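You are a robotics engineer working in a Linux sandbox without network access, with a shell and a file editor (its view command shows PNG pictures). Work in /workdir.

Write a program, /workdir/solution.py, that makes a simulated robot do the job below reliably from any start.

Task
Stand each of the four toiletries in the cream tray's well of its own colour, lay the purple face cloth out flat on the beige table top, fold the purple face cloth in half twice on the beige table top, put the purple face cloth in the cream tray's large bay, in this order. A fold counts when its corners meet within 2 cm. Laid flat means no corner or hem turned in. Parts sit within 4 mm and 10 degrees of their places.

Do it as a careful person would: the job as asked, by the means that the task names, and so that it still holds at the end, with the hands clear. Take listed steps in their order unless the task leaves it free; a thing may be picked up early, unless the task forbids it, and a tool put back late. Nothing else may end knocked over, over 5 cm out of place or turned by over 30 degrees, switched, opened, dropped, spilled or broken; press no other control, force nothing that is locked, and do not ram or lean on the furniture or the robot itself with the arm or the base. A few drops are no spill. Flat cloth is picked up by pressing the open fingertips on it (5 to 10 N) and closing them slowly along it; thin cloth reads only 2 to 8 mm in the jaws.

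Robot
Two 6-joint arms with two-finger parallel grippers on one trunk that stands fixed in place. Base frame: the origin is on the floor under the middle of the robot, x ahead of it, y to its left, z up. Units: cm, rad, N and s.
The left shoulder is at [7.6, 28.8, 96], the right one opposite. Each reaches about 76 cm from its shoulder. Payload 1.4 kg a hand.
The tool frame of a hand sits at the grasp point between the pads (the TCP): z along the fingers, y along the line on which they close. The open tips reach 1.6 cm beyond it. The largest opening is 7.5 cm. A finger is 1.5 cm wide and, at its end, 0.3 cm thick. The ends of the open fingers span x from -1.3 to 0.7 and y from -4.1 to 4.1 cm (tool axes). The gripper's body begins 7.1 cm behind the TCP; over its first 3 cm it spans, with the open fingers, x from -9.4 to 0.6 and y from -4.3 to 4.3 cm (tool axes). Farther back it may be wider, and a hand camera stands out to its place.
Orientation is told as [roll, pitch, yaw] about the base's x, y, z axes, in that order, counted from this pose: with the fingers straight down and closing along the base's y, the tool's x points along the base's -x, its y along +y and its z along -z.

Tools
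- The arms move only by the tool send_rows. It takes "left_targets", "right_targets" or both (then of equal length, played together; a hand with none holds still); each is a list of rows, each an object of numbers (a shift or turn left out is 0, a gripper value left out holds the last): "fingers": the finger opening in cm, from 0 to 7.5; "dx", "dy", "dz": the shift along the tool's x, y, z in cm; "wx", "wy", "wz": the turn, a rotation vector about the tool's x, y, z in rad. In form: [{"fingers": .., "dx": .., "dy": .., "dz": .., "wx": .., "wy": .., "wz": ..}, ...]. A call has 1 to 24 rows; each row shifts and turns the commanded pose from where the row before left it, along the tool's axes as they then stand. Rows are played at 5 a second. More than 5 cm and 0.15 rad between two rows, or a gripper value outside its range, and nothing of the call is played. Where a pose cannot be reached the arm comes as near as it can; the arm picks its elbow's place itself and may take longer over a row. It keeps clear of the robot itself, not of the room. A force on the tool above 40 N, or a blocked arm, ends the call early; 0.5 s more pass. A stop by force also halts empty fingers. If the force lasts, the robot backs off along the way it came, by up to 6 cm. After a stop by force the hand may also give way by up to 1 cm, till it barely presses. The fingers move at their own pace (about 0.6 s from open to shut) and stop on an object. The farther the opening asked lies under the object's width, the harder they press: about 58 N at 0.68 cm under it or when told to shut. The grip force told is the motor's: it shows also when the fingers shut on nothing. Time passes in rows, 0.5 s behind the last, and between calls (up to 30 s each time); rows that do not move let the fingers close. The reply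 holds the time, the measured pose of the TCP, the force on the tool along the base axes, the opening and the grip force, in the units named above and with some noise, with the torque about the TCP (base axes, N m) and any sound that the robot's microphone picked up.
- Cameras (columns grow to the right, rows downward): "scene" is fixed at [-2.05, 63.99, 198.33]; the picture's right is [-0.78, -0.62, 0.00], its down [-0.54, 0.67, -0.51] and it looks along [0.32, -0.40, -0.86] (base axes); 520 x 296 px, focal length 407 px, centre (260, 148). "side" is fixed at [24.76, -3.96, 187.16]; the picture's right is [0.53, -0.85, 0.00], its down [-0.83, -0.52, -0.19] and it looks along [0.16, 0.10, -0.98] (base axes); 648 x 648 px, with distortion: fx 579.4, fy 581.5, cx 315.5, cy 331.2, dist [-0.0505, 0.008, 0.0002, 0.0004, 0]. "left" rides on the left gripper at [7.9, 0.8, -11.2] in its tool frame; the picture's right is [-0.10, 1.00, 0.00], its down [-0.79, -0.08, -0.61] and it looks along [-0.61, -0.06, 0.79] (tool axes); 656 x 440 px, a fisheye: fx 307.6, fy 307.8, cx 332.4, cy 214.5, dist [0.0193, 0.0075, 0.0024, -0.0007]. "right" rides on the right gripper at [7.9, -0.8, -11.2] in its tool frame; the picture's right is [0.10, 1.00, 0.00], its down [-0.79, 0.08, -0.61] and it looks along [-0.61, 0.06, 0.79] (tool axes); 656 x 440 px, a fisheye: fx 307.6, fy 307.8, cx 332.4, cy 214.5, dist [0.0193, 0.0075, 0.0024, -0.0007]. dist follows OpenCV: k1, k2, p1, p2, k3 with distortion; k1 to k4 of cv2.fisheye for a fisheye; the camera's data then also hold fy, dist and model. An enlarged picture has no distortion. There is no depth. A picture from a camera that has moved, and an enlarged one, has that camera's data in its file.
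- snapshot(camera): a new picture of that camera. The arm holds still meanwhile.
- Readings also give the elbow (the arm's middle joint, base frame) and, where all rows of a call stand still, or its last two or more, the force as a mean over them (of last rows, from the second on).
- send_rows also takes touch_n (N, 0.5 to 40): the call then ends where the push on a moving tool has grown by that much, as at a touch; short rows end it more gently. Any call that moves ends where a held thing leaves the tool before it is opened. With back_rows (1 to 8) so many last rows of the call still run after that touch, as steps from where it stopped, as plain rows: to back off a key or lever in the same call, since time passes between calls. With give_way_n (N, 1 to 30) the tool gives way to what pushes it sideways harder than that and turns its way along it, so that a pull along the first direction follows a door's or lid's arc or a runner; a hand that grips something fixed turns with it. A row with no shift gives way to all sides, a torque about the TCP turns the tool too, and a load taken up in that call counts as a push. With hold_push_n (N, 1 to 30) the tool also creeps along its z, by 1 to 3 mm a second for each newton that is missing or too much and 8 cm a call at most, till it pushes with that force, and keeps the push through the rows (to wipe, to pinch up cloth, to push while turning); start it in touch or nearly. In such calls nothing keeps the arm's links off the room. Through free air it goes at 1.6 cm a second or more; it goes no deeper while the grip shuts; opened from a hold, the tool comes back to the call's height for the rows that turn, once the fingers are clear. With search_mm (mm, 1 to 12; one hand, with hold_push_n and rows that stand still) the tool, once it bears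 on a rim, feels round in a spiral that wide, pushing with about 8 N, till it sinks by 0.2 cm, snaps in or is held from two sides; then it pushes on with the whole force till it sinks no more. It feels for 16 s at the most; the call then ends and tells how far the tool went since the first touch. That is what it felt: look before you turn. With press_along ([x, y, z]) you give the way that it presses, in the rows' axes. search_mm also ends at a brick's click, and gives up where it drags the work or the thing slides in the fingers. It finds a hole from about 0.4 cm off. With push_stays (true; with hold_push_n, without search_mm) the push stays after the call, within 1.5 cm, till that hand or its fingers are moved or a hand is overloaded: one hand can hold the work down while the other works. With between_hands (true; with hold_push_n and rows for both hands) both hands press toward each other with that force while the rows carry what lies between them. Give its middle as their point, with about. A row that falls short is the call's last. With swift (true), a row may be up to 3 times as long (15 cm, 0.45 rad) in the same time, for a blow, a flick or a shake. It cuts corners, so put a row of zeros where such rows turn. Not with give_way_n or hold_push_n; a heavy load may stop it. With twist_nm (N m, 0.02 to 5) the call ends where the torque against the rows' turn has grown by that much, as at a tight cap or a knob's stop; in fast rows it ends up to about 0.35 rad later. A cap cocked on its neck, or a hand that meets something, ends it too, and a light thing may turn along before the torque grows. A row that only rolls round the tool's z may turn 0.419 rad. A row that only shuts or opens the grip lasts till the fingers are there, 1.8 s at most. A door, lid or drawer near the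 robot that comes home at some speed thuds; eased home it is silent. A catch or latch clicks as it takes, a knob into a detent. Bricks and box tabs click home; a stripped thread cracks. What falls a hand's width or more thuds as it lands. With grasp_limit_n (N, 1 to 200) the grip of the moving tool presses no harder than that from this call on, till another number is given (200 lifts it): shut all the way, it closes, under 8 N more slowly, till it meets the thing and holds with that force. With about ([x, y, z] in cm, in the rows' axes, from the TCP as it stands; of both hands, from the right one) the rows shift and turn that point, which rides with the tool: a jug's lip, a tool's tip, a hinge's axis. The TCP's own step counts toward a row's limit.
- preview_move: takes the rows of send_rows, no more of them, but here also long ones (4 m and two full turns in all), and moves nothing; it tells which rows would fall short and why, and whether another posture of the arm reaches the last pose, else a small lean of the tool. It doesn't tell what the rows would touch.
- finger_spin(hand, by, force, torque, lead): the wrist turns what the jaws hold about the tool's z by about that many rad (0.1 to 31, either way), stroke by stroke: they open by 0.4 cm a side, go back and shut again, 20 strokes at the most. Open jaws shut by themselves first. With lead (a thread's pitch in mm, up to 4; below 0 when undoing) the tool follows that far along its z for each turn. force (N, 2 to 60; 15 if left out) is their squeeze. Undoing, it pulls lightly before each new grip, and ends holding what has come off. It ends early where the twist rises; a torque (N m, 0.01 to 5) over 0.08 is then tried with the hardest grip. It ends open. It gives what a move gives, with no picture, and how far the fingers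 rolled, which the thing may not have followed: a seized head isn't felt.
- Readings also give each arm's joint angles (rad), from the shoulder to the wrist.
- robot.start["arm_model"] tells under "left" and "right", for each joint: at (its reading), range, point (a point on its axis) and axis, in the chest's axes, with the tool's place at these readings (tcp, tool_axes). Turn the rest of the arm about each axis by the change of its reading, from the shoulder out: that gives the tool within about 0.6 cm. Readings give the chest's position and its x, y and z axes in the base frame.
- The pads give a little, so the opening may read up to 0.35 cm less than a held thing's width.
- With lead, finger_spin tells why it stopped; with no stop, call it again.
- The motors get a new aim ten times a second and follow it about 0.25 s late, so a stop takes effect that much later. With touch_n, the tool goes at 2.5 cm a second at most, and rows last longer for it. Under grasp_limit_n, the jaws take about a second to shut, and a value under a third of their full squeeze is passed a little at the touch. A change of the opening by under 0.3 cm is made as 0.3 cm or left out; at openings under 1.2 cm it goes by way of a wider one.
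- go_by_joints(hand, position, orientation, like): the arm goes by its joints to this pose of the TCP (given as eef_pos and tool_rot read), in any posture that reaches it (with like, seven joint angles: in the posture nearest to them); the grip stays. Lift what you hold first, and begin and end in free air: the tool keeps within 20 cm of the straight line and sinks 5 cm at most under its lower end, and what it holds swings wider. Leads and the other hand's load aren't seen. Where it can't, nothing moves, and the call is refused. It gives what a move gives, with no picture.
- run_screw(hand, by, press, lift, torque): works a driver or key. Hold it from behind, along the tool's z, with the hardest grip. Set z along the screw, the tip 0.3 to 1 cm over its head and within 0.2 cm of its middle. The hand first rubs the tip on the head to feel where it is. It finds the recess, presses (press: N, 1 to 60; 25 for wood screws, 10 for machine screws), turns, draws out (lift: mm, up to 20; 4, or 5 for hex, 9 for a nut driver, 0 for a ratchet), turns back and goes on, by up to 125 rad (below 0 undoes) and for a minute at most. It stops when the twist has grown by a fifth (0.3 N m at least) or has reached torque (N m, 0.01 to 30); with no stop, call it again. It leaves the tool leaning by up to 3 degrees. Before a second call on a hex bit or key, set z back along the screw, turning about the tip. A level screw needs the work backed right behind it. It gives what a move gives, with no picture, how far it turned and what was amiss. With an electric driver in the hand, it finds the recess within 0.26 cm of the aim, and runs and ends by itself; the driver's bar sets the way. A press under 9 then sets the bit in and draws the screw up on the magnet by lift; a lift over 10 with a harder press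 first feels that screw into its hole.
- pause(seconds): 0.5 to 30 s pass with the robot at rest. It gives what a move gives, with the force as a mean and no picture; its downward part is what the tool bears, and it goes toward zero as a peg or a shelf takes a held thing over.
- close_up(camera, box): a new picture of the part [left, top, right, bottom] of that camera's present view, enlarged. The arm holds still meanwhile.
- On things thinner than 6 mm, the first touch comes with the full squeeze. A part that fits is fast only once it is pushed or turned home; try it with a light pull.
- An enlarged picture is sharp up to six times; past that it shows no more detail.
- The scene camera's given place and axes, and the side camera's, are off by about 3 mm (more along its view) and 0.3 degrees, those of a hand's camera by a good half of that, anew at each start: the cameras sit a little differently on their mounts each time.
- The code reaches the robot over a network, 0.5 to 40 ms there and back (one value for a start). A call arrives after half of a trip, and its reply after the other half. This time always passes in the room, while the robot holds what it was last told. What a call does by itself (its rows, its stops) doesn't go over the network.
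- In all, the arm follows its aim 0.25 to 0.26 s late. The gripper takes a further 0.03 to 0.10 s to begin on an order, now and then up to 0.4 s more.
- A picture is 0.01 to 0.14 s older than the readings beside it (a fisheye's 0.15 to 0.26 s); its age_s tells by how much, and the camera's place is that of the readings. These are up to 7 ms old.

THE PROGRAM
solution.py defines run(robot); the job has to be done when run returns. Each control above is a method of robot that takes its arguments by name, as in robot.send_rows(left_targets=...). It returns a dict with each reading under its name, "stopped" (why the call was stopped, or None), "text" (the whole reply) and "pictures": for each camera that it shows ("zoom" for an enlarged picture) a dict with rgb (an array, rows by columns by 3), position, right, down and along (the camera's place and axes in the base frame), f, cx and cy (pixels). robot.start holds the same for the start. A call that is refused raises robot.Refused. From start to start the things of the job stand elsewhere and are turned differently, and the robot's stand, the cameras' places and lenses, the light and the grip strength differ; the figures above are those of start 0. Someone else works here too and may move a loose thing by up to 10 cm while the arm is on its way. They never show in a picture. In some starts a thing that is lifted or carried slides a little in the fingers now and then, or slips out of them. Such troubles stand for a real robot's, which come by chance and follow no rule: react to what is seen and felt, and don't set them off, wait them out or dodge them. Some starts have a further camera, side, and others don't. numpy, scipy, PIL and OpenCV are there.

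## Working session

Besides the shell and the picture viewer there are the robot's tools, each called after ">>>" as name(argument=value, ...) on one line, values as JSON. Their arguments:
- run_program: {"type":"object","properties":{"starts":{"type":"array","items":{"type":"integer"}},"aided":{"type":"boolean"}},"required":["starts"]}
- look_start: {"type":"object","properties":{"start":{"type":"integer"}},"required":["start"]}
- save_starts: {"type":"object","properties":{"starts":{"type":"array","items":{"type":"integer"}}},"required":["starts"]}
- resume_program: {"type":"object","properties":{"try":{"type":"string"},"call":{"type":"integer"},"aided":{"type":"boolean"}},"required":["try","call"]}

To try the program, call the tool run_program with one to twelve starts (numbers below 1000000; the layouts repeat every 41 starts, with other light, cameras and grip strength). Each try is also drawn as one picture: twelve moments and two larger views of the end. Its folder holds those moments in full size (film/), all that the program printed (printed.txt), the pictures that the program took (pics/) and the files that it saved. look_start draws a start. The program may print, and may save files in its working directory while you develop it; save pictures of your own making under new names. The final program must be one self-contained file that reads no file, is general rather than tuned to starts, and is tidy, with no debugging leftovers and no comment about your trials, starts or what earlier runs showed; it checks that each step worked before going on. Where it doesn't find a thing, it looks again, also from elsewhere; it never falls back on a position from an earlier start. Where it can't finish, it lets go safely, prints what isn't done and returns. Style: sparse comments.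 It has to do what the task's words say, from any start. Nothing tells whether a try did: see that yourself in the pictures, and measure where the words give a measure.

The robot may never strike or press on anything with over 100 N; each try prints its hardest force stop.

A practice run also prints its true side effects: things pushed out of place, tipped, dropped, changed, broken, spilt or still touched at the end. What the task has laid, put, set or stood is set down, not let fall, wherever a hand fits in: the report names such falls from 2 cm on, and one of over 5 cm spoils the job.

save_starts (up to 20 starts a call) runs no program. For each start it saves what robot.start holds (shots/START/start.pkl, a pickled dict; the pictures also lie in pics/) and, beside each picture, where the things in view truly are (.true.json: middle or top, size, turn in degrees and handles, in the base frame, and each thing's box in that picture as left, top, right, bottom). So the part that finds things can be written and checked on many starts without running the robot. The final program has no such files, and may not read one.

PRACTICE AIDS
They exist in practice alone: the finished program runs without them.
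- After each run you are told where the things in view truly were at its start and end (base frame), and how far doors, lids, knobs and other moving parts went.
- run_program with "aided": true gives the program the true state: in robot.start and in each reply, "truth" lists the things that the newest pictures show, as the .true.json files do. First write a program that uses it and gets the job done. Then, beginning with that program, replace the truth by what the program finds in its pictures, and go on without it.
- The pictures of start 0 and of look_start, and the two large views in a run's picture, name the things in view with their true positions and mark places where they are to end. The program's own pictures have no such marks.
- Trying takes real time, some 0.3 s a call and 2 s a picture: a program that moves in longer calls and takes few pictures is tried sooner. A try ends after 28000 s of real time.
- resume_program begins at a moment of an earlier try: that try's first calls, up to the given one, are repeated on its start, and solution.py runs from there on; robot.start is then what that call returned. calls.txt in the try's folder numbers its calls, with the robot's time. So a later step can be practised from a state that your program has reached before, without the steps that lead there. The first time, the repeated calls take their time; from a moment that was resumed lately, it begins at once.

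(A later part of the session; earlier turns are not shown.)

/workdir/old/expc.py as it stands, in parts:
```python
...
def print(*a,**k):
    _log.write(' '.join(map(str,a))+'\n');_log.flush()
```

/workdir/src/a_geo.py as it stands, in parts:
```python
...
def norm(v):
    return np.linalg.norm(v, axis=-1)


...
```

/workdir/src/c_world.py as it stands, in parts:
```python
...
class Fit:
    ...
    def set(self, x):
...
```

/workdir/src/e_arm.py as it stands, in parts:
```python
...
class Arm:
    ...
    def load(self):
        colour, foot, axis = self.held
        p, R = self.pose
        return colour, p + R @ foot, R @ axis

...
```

View /workdir/view/m.png

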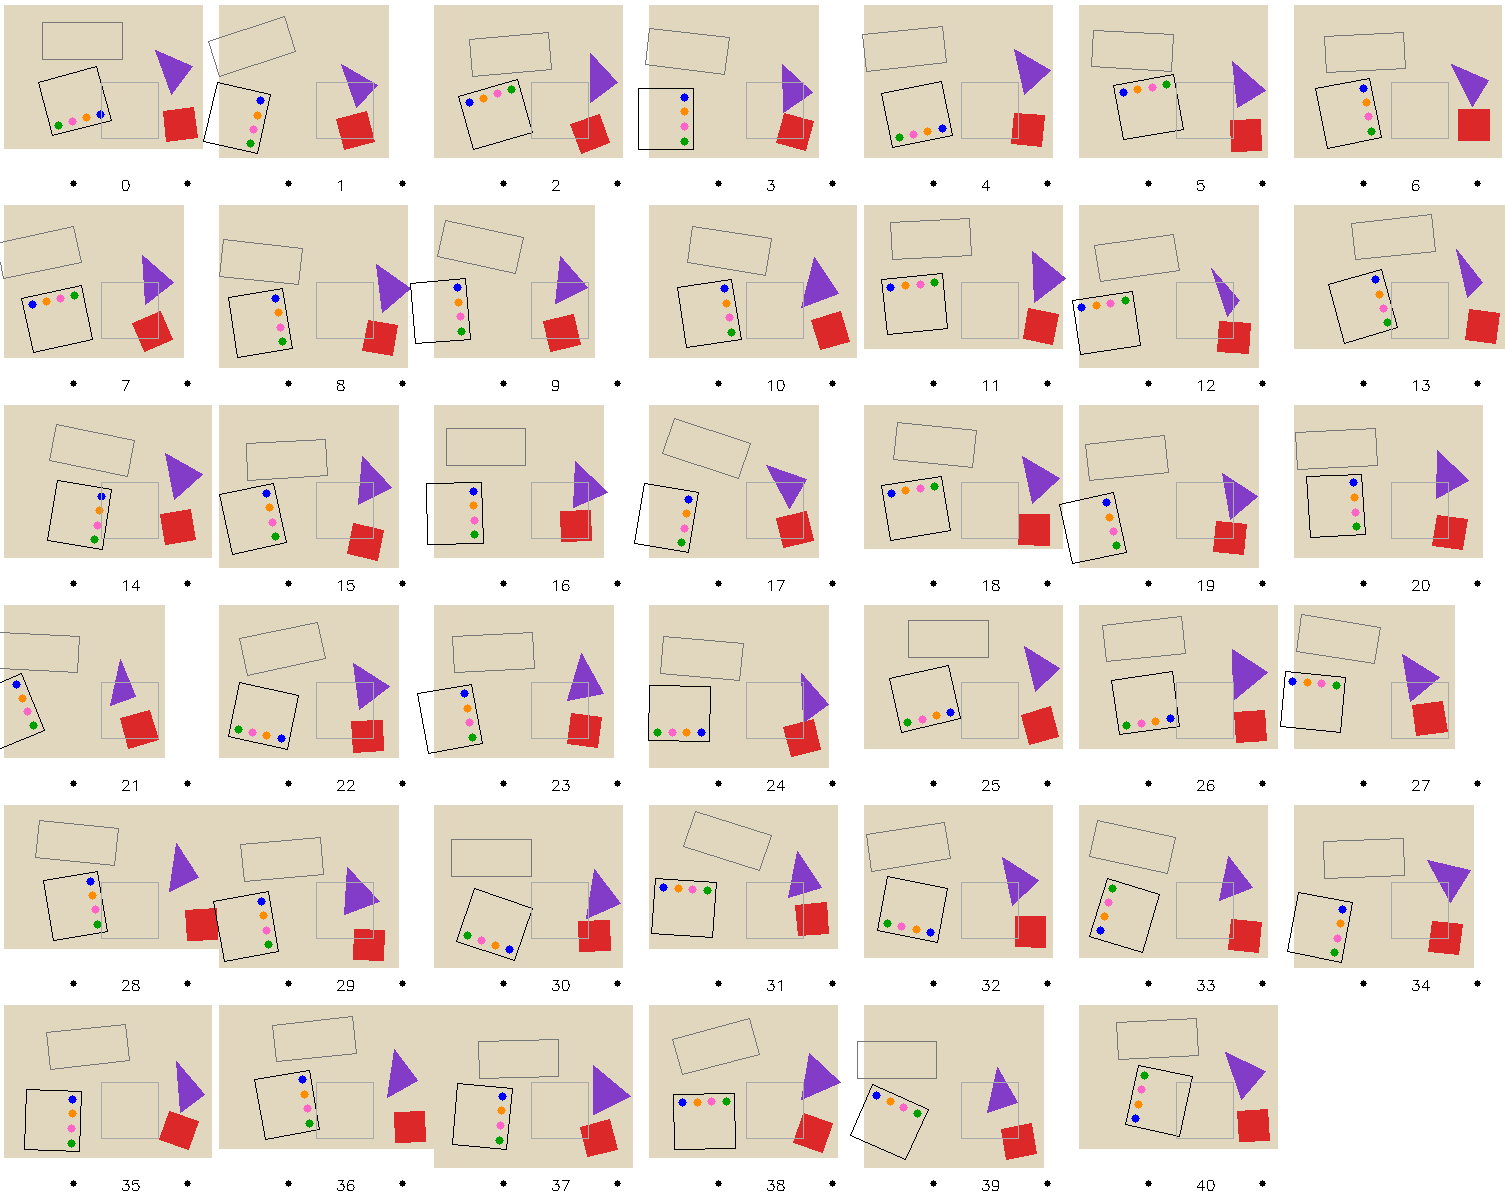

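```bash
cd /workdir; python3 - <<'E'
import pickle,glob,numpy as np
for r in sorted(glob.glob('runs/01[5-7]_*')):
    last={};out=[];held=set()
    for f in sorted(glob.glob(r+'/v*.pkl')):
        d=pickle.load(open(f,'rb'))
        if d['held']:held.add(dict(blue='shower gel bottle',orange='shampoo bottle',pink='hand cream jar',green='deodorant stick')[d['held'][0]])
        for n,t in d['T'].items():
            if 'centre' in t and 'cloth' not in n:
                c=np.array(t['centre'])
                if n in last and np.linalg.norm(c-last[n])>1 and n not in held:out.append((f[-7:-4],n[:9],(c-last[n]).round(1).tolist()))
                last[n]=c
    print(r,out)
E
grep -E "load|let go|TROUBLE|carry" runs/017_start10/log.txt | cut -c1-200 | head -40
```

```text
runs/015_start10 []
runs/016_start12 []
runs/016_start13 []
runs/016_start27 []
runs/016_start5 []
runs/017_start10 [('012', 'toilet ro', [12.0, 0.8, 0.0]), ('024', 'toilet ro', [-12.0, -0.8, 0.0])]
runs/017_start11 [('029', 'shampoo b', [0.3, 7.7, -3.0])]
runs/017_start12 []
runs/017_start28 [('011', 'toilet ro', [12.0, 0.8, 0.0]), ('017', 'toilet ro', [-12.0, -0.8, 0.0]), ('060', 'toilet ro', [12.0, 0.8, 0.0]), ('061', 'toilet ro', [-12.0, -0.8, 0.0])]
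runs/017_start36 []
runs/017_start6 [('016', 'toilet ro', [12.0, 0.8, 0.0]), ('028', 'toilet ro', [-12.0, -0.8, 0.0]), ('039', 'toilet ro', [24.0, 1.6, 0.0])]
 18.8 carry pink left None
 33.2 TROUBLE the pink one is not where it was
 34.7 carry green right None
 59.6  load green off [-0.05 -0.48] z 78.43 tilt [0.89 0.87] moved [-0.01  0.06  0.05] share 0.52 true [ 0.04 -0.72] [78.5, 85.9] 1
 61.8  load green off [0.33 0.3 ] z 76.38 tilt [-0.01 -0.03] moved [ 0.14  0.36 -0.47] share 0.48 true [ 0.24 -0.42] [76.9, 84.3] 0
 66.0  load green off [-0.1   0.07] z 76.75 tilt [-0.1  -0.43] moved [-0.08 -0.09  0.02] share 0.35 true [-0.06 -0.62] [77.2, 84.6] 1
 70.2  load green off [-0.16 -0.1 ] z 76.49 tilt [ 0.4 -0.2] moved [-0.07 -0.05 -0.03] share 0.33 true [-0.16 -0.82] [77.0, 84.4] 0
 81.4 let go green [33.28 23.12 74.4 ] None
 81.4 carry orange left None
110.4  load orange off [-0.33 -0.04] z 78.74 tilt [1.73 0.9 ] moved [ 0.04 -0.11  0.28] share 0.86 true [-0.27  0.07] [78.5, 88.6] 3
113.5  load orange off [-0.08  0.17] z 76.8 tilt [-0.19 -0.16] moved [-0.04  0.06 -0.05] share 0.57 true [0.03 0.17] [76.7, 86.6] 1
114.8  load orange off [-0.05 -0.06] z 76.82 tilt [0.11 0.05] moved [-0.02 -0.   -0.03] share 0.54 true [ 0.03 -0.03] [76.7, 86.7] 1
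116.1  load orange off [0.03 0.04] z 76.84 tilt [ 0.24 -0.33] moved [ 0.05 -0.04 -0.02] share 0.57 true [0.03 0.07] [76.7, 86.7] 1
122.8 let go orange [48.47 25.39 74.4 ] [48.32 25.48 74.38]
122.8 carry blue right [35.  6. 74.]
141.6  load blue off [-21.38 -20.72] z 76.21 tilt [0.42 1.08] moved [0.05 0.04 0.03] share 0.86 true [-21.17 -20.73] [76.2, 87.2] 1
147.8 let go blue [35.  6. 74.] [35.03  5.94 73.93]
147.8 carry blue left None
170.1  load blue off [0.05 0.23] z 77.72 tilt [4.63 0.11] moved [ 0.42  0.2  -0.85] share 0.64 true [-0.47  0.17] [78.7, 89.8] 1
174.2  load blue off [0.54 0.05] z 76.41 tilt [-2.02 -0.83] moved [ 0.39  0.08 -0.54] share 0.68 true [-0.87 -0.03] [77.8, 89.0] 4
178.2  load blue off [ 0.09 -0.07] z 76.75 tilt [-0.87 -0.48] moved [ 0.04 -0.02  0.01] share 0.65 true [-1.17 -0.13] [78.3, 89.3] 2
181.2  load blue off [ 0.12 -0.03] z 76.85 tilt [-0.19 -0.06] moved [ 0.04  0.03 -0.04] share 0.65 true [-1.07 -0.03] [78.4, 89.5] 1
190.6 let go blue [56.02 26.57 74.4 ] None
190.6 TROUBLE no toiletry can be reached
191.9 TROUBLE no toiletry can be reached
192.8 TROUBLE no toiletry can be reached
194.1 TROUBLE no toiletry can be reached
194.8 TROUBLE no toiletry can be reached
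195.5 TROUBLE no toiletry can be reached
196.3 TROUBLE no toiletry can be reached
197.0 TROUBLE no free way for the left hand
199.5 TROUBLE no free way for the left hand
201.2 TROUBLE no free way for the left hand
203.0 TROUBLE no free way for the left hand
204.8 TROUBLE no free way for the left hand
206.6 TROUBLE no free way for the left hand
208.3 TROUBLE no free way for the left hand
```

```bash
cd /workdir && ls -la . src dev && wc -l src/*
```

```text
.:
total 144
drwxr-xr-x 11 agent agent  4096 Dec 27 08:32 .
drwxr-xr-x 22 root  root   4096 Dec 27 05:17 ..
drwxr-xr-x  2 agent agent  4096 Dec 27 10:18 __pycache__
drwxr-xr-x  2 agent agent  4096 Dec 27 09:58 dev
-rwxr-xr-x  1 agent agent   134 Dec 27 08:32 mk.sh
drwxr-xr-x  2 agent agent  4096 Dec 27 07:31 old
drwxr-xr-x  2 agent agent  4096 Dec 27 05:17 pics
drwxr-xr-x 50 agent agent  4096 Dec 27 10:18 runs
drwxr-xr-x 62 agent agent  4096 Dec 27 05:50 shots
-rw-r--r--  1 agent agent 89237 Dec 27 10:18 solution.py
drwxr-xr-x  2 agent agent  4096 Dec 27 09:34 src
drwxr-xr-x  3 agent agent  4096 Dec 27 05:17 start0
drwxr-xr-x  2 agent agent  4096 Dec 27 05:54 view

dev:
total 3380
drwxr-xr-x  2 agent agent    4096 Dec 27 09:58 .
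drwxr-xr-x 11 agent agent    4096 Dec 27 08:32 ..
-rw-r--r--  1 agent agent    1733 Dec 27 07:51 bot.py
-rw-r--r--  1 agent agent    2000 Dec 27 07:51 cal.py
-rw-r--r--  1 agent agent 1025357 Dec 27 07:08 calib0.pkl
-rw-r--r--  1 agent agent    2080 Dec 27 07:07 calib0.py
-rw-r--r--  1 agent agent    1850 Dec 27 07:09 calib1.py
-rw-r--r--  1 agent agent    1085 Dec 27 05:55 cam0.py
-rw-r--r--  1 agent agent    2602 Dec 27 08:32 fake.py
-rw-r--r--  1 agent agent    1819 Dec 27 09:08 fakecloth.py
-rw-r--r--  1 agent agent     672 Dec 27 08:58 finds.py
-rw-r--r--  1 agent agent 2214608 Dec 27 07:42 glob0.pkl
-rw-r--r--  1 agent agent    1364 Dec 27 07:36 glob0.py
-rw-r--r--  1 agent agent    2988 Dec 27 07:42 glob1.py
-rw-r--r--  1 agent agent    2661 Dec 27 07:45 glob2.py
-rw-r--r--  1 agent agent    3205 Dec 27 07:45 glob3.py
-rw-r--r--  1 agent agent     721 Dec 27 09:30 held.py
-rw-r--r--  1 agent agent    2078 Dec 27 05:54 kin0.py
-rwxr-xr-x  1 agent agent     177 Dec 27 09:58 last.sh
-rw-r--r--  1 agent agent   12910 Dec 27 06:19 layouts.pkl
-rw-r--r--  1 agent agent    2537 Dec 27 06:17 layouts.py
-rw-r--r--  1 agent agent    2021 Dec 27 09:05 lib.py
-rw-r--r--  1 agent agent     761 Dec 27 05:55 maps.py
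-rw-r--r--  1 agent agent     731 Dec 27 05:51 mont.py
-rw-r--r--  1 agent agent    2075 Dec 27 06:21 place.py
-rw-r--r--  1 agent agent    1696 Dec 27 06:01 ringfit.py
-rw-r--r--  1 agent agent     707 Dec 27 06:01 sheet.py
-rw-r--r--  1 agent agent    2912 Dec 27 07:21 sift0.py
-rw-r--r--  1 agent agent     952 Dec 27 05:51 summ.py
-rw-r--r--  1 agent agent     474 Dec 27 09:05 t.py
-rw-r--r--  1 agent agent    3850 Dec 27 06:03 trayfit.py
-rw-r--r--  1 agent agent   79379 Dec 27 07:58 views.pkl
-rw-r--r--  1 agent agent     474 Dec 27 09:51 zoom.py

src:
total 128
drwxr-xr-x  2 agent agent  4096 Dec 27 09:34 .
drwxr-xr-x 11 agent agent  4096 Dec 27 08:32 ..
-rw-r--r--  1 agent agent  5150 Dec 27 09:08 a_geo.py
-rw-r--r--  1 agent agent  6533 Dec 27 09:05 b_view.py
-rw-r--r--  1 agent agent 18069 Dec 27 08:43 c_world.py
-rw-r--r--  1 agent agent  5073 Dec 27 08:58 d_find.py
-rw-r--r--  1 agent agent  6142 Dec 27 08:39 e_arm.py
-rw-r--r--  1 agent agent  5559 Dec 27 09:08 f_bot.py
-rw-r--r--  1 agent agent 11264 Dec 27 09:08 g_toiletries.py
-rw-r--r--  1 agent agent  4816 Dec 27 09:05 h_outline.py
-rw-r--r--  1 agent agent  7551 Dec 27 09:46 i_hands.py
-rw-r--r--  1 agent agent  6817 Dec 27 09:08 j_cloth.py
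-rw-r--r--  1 agent agent  5959 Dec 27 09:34 x_trace.py
-rw-r--r--  1 agent agent   748 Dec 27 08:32 y_bottles.py
-rw-r--r--  1 agent agent  1252 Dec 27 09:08 y_flat.py
-rw-r--r--  1 agent agent  6304 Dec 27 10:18 y_fold.py
  158 src/a_geo.py
  129 src/b_view.py
  351 src/c_world.py
   92 src/d_find.py
  116 src/e_arm.py
  115 src/f_bot.py
  225 src/g_toiletries.py
   87 src/h_outline.py
  132 src/i_hands.py
  125 src/j_cloth.py
  102 src/x_trace.py
   24 src/y_bottles.py
   39 src/y_flat.py
  124 src/y_fold.py
 1819 total
```

```bash
cd /workdir && cat src/a_geo.py src/b_view.py
```

```text
"""Packs the shower kit: four toiletries into their wells, then the face cloth flat, folded twice and into the bay."""
import itertools
import math

import cv2
import numpy as np
from scipy import ndimage
from scipy.spatial.transform import Rotation

TABLE_Z = 74.0
TABLE_SIZE = np.array([80.0, 122.0])
FLOOR_Z = 74.4
RIM_Z = 77.4
RING_Z = 76.15
KIT_HALF = np.array([14.5, 16.0])
BAY_X = -4.3
WELL_X = 10.0
RED_HALF = 8.0
LEAFLET_HALF = np.array([9.7, 21.0])
CLOTH_SIDE = 29.5
PLATE = (17.0, 47.0, 85.0)  # the robot's stand reaches this far ahead, aside and up

# colour: radius, height, place of its well across the cream tray
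TOILETRIES = {'pink': (2.5, 5.0, -3.85), 'green': (1.4, 7.4, -11.55),
              'orange': (1.75, 9.9, 3.85), 'blue': (2.1, 10.9, 11.55)}

DOWN = np.diag([-1.0, 1.0, -1.0])
UP = np.array([0.0, 0.0, 1.0])
TIP = np.array([-0.3, 0.0, 1.6])
CAMERA = np.array([7.9, 0.0, -11.2])
rad = np.radians


def norm(v):
    return np.linalg.norm(v, axis=-1)


def unit(v):
    v = np.asarray(v, float)
    return v / (norm(v)[..., None] + 1e-12)


def wrap(angle, period=2 * np.pi):
    return (angle + period / 2) % period - period / 2


def bearing(v):
    return np.arctan2(v[..., 1], v[..., 0])


def toward(angle):
    return np.stack([np.cos(angle), np.sin(angle)], -1)


def left_of(v):
    return np.stack([-v[..., 1], v[..., 0]], -1)


def lifted(xy, z):
    xy = np.asarray(xy, float)[..., :2]
    return np.concatenate([xy, np.broadcast_to(z, xy.shape[:-1])[..., None]], -1)


def placed(pose, xy):
    """Points of a frame (x, y, yaw) in the base frame."""
    xy, u = np.asarray(xy, float), toward(pose[2])
    return pose[:2] + xy[..., :1] * u + xy[..., 1:2] * left_of(u)


def within(pose, xy):
    d, u = np.asarray(xy, float)[..., :2] - pose[:2], toward(pose[2])
    return np.stack([d @ u, d @ left_of(u)], -1)


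def box_distance(xy, half):
    d = np.abs(xy) - half
    return norm(np.maximum(d, 0)) + np.minimum(d.max(-1), 0)


def turn(vec):
    vec = np.asarray(vec, float)
    return Rotation.from_rotvec(vec.reshape(-1, 3)).as_matrix().reshape(vec.shape + (3,))


def rotvec(R):
    return Rotation.from_matrix(R.reshape(-1, 3, 3)).as_rotvec().reshape(R.shape[:-1])


def flipped(R):
    return np.swapaxes(R, -1, -2)


def apply(R, v):
    return (R @ np.asarray(v, float)[..., None])[..., 0]


def tool(yaw, lean=0.0, roll=0.0):
    """Fingers down, leaning by `lean` toward the heading `yaw` and by `roll` to its left."""
    yaw, lean, roll = (np.asarray(a, float)[..., None] for a in (yaw, lean, roll))
    return turn(yaw * UP) @ turn(lean * [0, -1, 0]) @ turn(roll * [1, 0, 0]) @ DOWN


def facing(R):
    return bearing(R[..., 1]) - np.pi / 2


def by_tip(tip, R):
    return np.asarray(tip, float) - apply(R, TIP), R


def blend(a, b, t):
    t = np.asarray(t, float)[..., None]
    return a[0] + (b[0] - a[0]) * t, a[1] @ turn(rotvec(a[1].T @ b[1]) * t)


class Kinematics:
    JOINTS = [0, 1, 3, 4, 5, 6]

    def __init__(self, model, chest):
        j = self.JOINTS
        self.at, self.range = np.array(model['at'])[j], np.array(model['range'])[j]
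        self.point = np.array(model['point'])[j] + chest
        self.axis = unit(np.array(model['axis'])[j])
        self.tcp = np.array(model['tcp']) + chest
        self.axes = Rotation.from_matrix(np.array(model['tool_axes']).T).as_matrix()
        self.base = self.point[0][:2]

    def forward(self, q):
        """Tool place and axes, and a point on each joint with its axis."""
        steps = turn((q - self.at)[..., None] * self.axis)
        R, t = np.broadcast_to(np.eye(3), q.shape[:-1] + (3, 3)), np.zeros(q.shape[:-1] + (3,))
        points, axes = [], []
        for j, (p, a) in enumerate(zip(self.point, self.axis)):
            points.append(R @ p + t)
            axes.append(R @ a)
            R = R @ steps[..., j, :, :]
            t = points[-1] - R @ p
        return R @ self.tcp + t, R @ self.axes, np.stack(points, -2), np.stack(axes, -2)

    def inverse(self, p, R):
        """Joint angles, and their least distance to a limit (negative where the pose is out of reach)."""
        p, R = np.broadcast_arrays(np.asarray(p, float)[..., None], R)
        p = p[..., 0]
        heading = bearing(p[..., :2] - 4 * R[..., :2, 0] - 14 * R[..., :2, 2] - self.base)
        q = np.tile(self.at, heading.shape + (1,))
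        q[..., 0] = heading * self.axis[0, 2]
        q[..., 1:4] = 0.7, 1.5, 0.7
        q[..., 5] = wrap(bearing(R[..., 1]) - np.pi / 2 - heading) * self.axis[5, 2]
        for _ in range(16):
            pp, RR, points, axes = self.forward(q)
            e = np.concatenate([p - pp, 20 * rotvec(R @ flipped(RR))], -1)
            if np.abs(e).max() < 0.02:
                break
            Jt = np.concatenate([np.cross(axes, pp[..., None, :] - points), 20 * axes], -1)
            dq = np.linalg.solve(Jt @ flipped(Jt) + 0.3 * np.eye(6), Jt @ e[..., None])[..., 0]
            q = q + dq * np.minimum(1, 0.5 / (np.abs(dq).max(-1, keepdims=True) + 1e-9))
        margin = np.minimum(q - self.range[:, 0], self.range[:, 1] - q).min(-1)
        return q, np.where(np.abs(e).max(-1) < 0.05, margin, -1.0)


def blur(image, sigma):
    return cv2.GaussianBlur(image.astype(np.float32), (0, 0), sigma)


def sample(image, uv):
    """Values at pixel places; NaN outside the picture."""
    uv = np.asarray(uv)
    flat = (np.atleast_2d(uv.reshape(-1, 2) if uv.ndim < 3 else uv.reshape(-1, uv.shape[-2], 2)) - 0.5).astype(np.float32)
    flat = flat if flat.ndim == 3 else flat[None]
    values = cv2.remap(image.astype(np.float32, copy=False), flat[..., 0], flat[..., 1], cv2.INTER_LINEAR,
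                       borderMode=cv2.BORDER_CONSTANT, borderValue=[float('nan')] * 4)
    return values.reshape(uv.shape[:-1] + image.shape[2:])


def grown(mask, pixels):
    disc = cv2.getStructuringElement(cv2.MORPH_ELLIPSE, (2 * abs(pixels) + 1,) * 2)
    return (cv2.dilate if pixels > 0 else cv2.erode)(mask.astype(np.uint8), disc) > 0


def blobs(mask, least):
    labels, count = ndimage.label(mask)
    sizes = np.bincount(labels.ravel(), minlength=count + 1)
    return [labels == k for k in np.argsort(-sizes) if k and sizes[k] >= least]


class View:
    """A picture of a hand's fisheye, with its colours balanced on the table top."""
    HUES = {'red': (345, 12, 0.42), 'orange': (12, 42, 0.42), 'green': (115, 175, 0.3), 'blue': (205, 236, 0.48),
            'purple': (243, 285, 0.25), 'pink': (300, 345, 0.22)}

    def __init__(self, picture, tint=None):
        self.raw = picture['rgb']
        self.focal = np.array([picture['f'], picture['fy']])
        self.centre = np.array([picture['cx'], picture['cy']])
        self.dist = picture['dist']
        self.origin = self.read_origin = np.array(picture['position'], float)
        self.axes = self.read_axes = np.array([picture[k] for k in ('right', 'down', 'along')], float).T
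        self.balance(tint)
        outline = np.array([[90, 440], [100, 290], [235, 135], [430, 135], [565, 290], [575, 440]], np.int32)
        self.by_fingers = cv2.fillPoly(np.zeros(self.grey.shape, np.uint8), [outline], 1) > 0
        self.gripper = grown(self.by_fingers & (self.value < 85) & (self.saturation < 0.45), 3)
        self.hidden = self.gripper.copy()

    def balance(self, tint):
        smooth = blur(self.raw, 0.7)
        grid = np.stack(np.meshgrid(np.arange(27.0, 60), np.arange(-15.0, 70)), -1)
        v = sample(smooth, self.project(lifted(grid, TABLE_Z))).reshape(-1, 3)
        v = v[v[:, 1] > 80]
        v = v[(v[:, 1] > 1.04 * v[:, 2]) & (v[:, 1] > 0.75 * v[:, 0]) & (v[:, 1] < 1.1 * v[:, 0])]
        level = np.median(v[:, 1]) if len(v) > 50 else 180.0
        if tint is None:
            v = v[v.max(1) < 235]
            tint = np.median(v / v[:, 1:2], 0)
        self.tint = tint
        self.rgb = (smooth * (160 / (level * tint))).astype(np.float32)
        self.grey = self.rgb.mean(2)
        soft = blur(self.rgb, 0.9)
        self.hue, self.saturation, self.value = cv2.split(cv2.cvtColor(soft, cv2.COLOR_RGB2HSV))
        self.burnt = smooth.max(2) > 228
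        self.coolness = (soft[..., 2] - soft[..., :2].mean(2)) / (self.value + 1)
        self.plain = (self.saturation < 0.25) & (self.value > 75)
        self.table = self.plain & (self.coolness > -0.16) & (self.coolness < np.where(self.burnt, 0.12, 0.055))
        self.paper = self.plain & (self.value > 110) & np.where(self.burnt, smooth.min(2) > 0.93 * smooth.max(2), self.coolness > 0.06)

    def covered(self, points):
        hull = cv2.convexHull(self.project(points).astype(np.int32))
        return cv2.fillConvexPoly(np.zeros(self.grey.shape, np.uint8), hull, 1) > 0

    def behind(self, centres, radii):
        """The pixels that these balls cover."""
        mask, offset = np.zeros(self.grey.shape, np.uint8), centres - self.origin
        for uv, size, facing in zip(self.project(centres), radii / norm(offset), unit(offset) @ self.axes[:, 2]):
            if facing > 0.2:
                cv2.circle(mask, tuple(uv.astype(int).tolist()), int(1.15 * size * self.focal[0]) + 4, 1, -1)
        return mask > 0

    def colour(self, name):
        low, high, least = self.HUES[name]
        return ((self.hue - low) % 360 < (high - low) % 360) & (self.saturation > least) & (self.value > 35)

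    def project(self, points):
        d = (np.asarray(points, float) - self.origin) @ self.axes
        r = norm(d[..., :2]) + 1e-9
        t = np.arctan2(r, d[..., 2])
        return self.centre + self.focal * d[..., :2] * (t * self.bend(np.minimum(t, 1.5)) / r)[..., None]

    def bend(self, t):
        return 1 + t * t * np.polyval(self.dist[::-1], t * t)

    def local_rays(self, uv):
        a = (np.asarray(uv, float) - self.centre) / self.focal
        r = norm(a) + 1e-9
        t = r
        for _ in range(6):
            t = r / self.bend(t)
        return np.concatenate([a * (np.sin(t) / r)[..., None], np.cos(t)[..., None]], -1)

    def rays(self, uv):
        return self.local_rays(uv) @ self.axes.T

    def on_plane(self, uv, z):
        d = self.rays(uv)
        return self.origin[:2] + d[..., :2] * ((z - self.origin[2]) / np.minimum(d[..., 2], -0.02))[..., None]

    def at(self, image, points):
        return sample(image, self.project(points))

    def edges(self, image, points, outward, reach, least, ridge=0.0):
        """Looks within `reach` pixels of each point, along `outward`, for the steepest fall of the image,
        or for a bright line `ridge` cm wide. Gives the pixels and which of them were found."""
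        uv = self.project(points)
        along = (self.project(points + 0.01 * outward) - uv) / 0.01
        steps = np.arange(-reach - 9, reach + 9.1, 0.5)
        profile = sample(image, uv[:, None] + unit(along)[:, None] * steps[:, None])
        seen = np.isfinite(profile).all(1)
        profile = np.nan_to_num(profile)
        if ridge:
            index = np.arange(len(steps))
            side = np.clip(np.round(2 * ridge * norm(along)), 4, 16).astype(int)[:, None]
            a, b = (profile - np.take_along_axis(profile, np.clip(index + s * side, 0, index[-1]), 1) for s in (1, -1))
            response = ndimage.gaussian_filter1d(np.minimum(a, b) / 2 + (a + b) / 4, 1.5, axis=1)
        else:
            response = -ndimage.gaussian_filter1d(profile, 1.5, axis=1, order=1) * 2
        best = np.where(np.abs(steps) <= reach, response, -1e9).argmax(1)
        a, b, c = (response[np.arange(len(best)), best + k] for k in (-1, 0, 1))
        shift = steps[best] + 0.25 * np.clip((a - c) / np.minimum(a - 2 * b + c, -1e-9), -1, 1)
        return uv + unit(along) * shift[:, None], seen & (b > least) & (b >= np.maximum(a, c))
```

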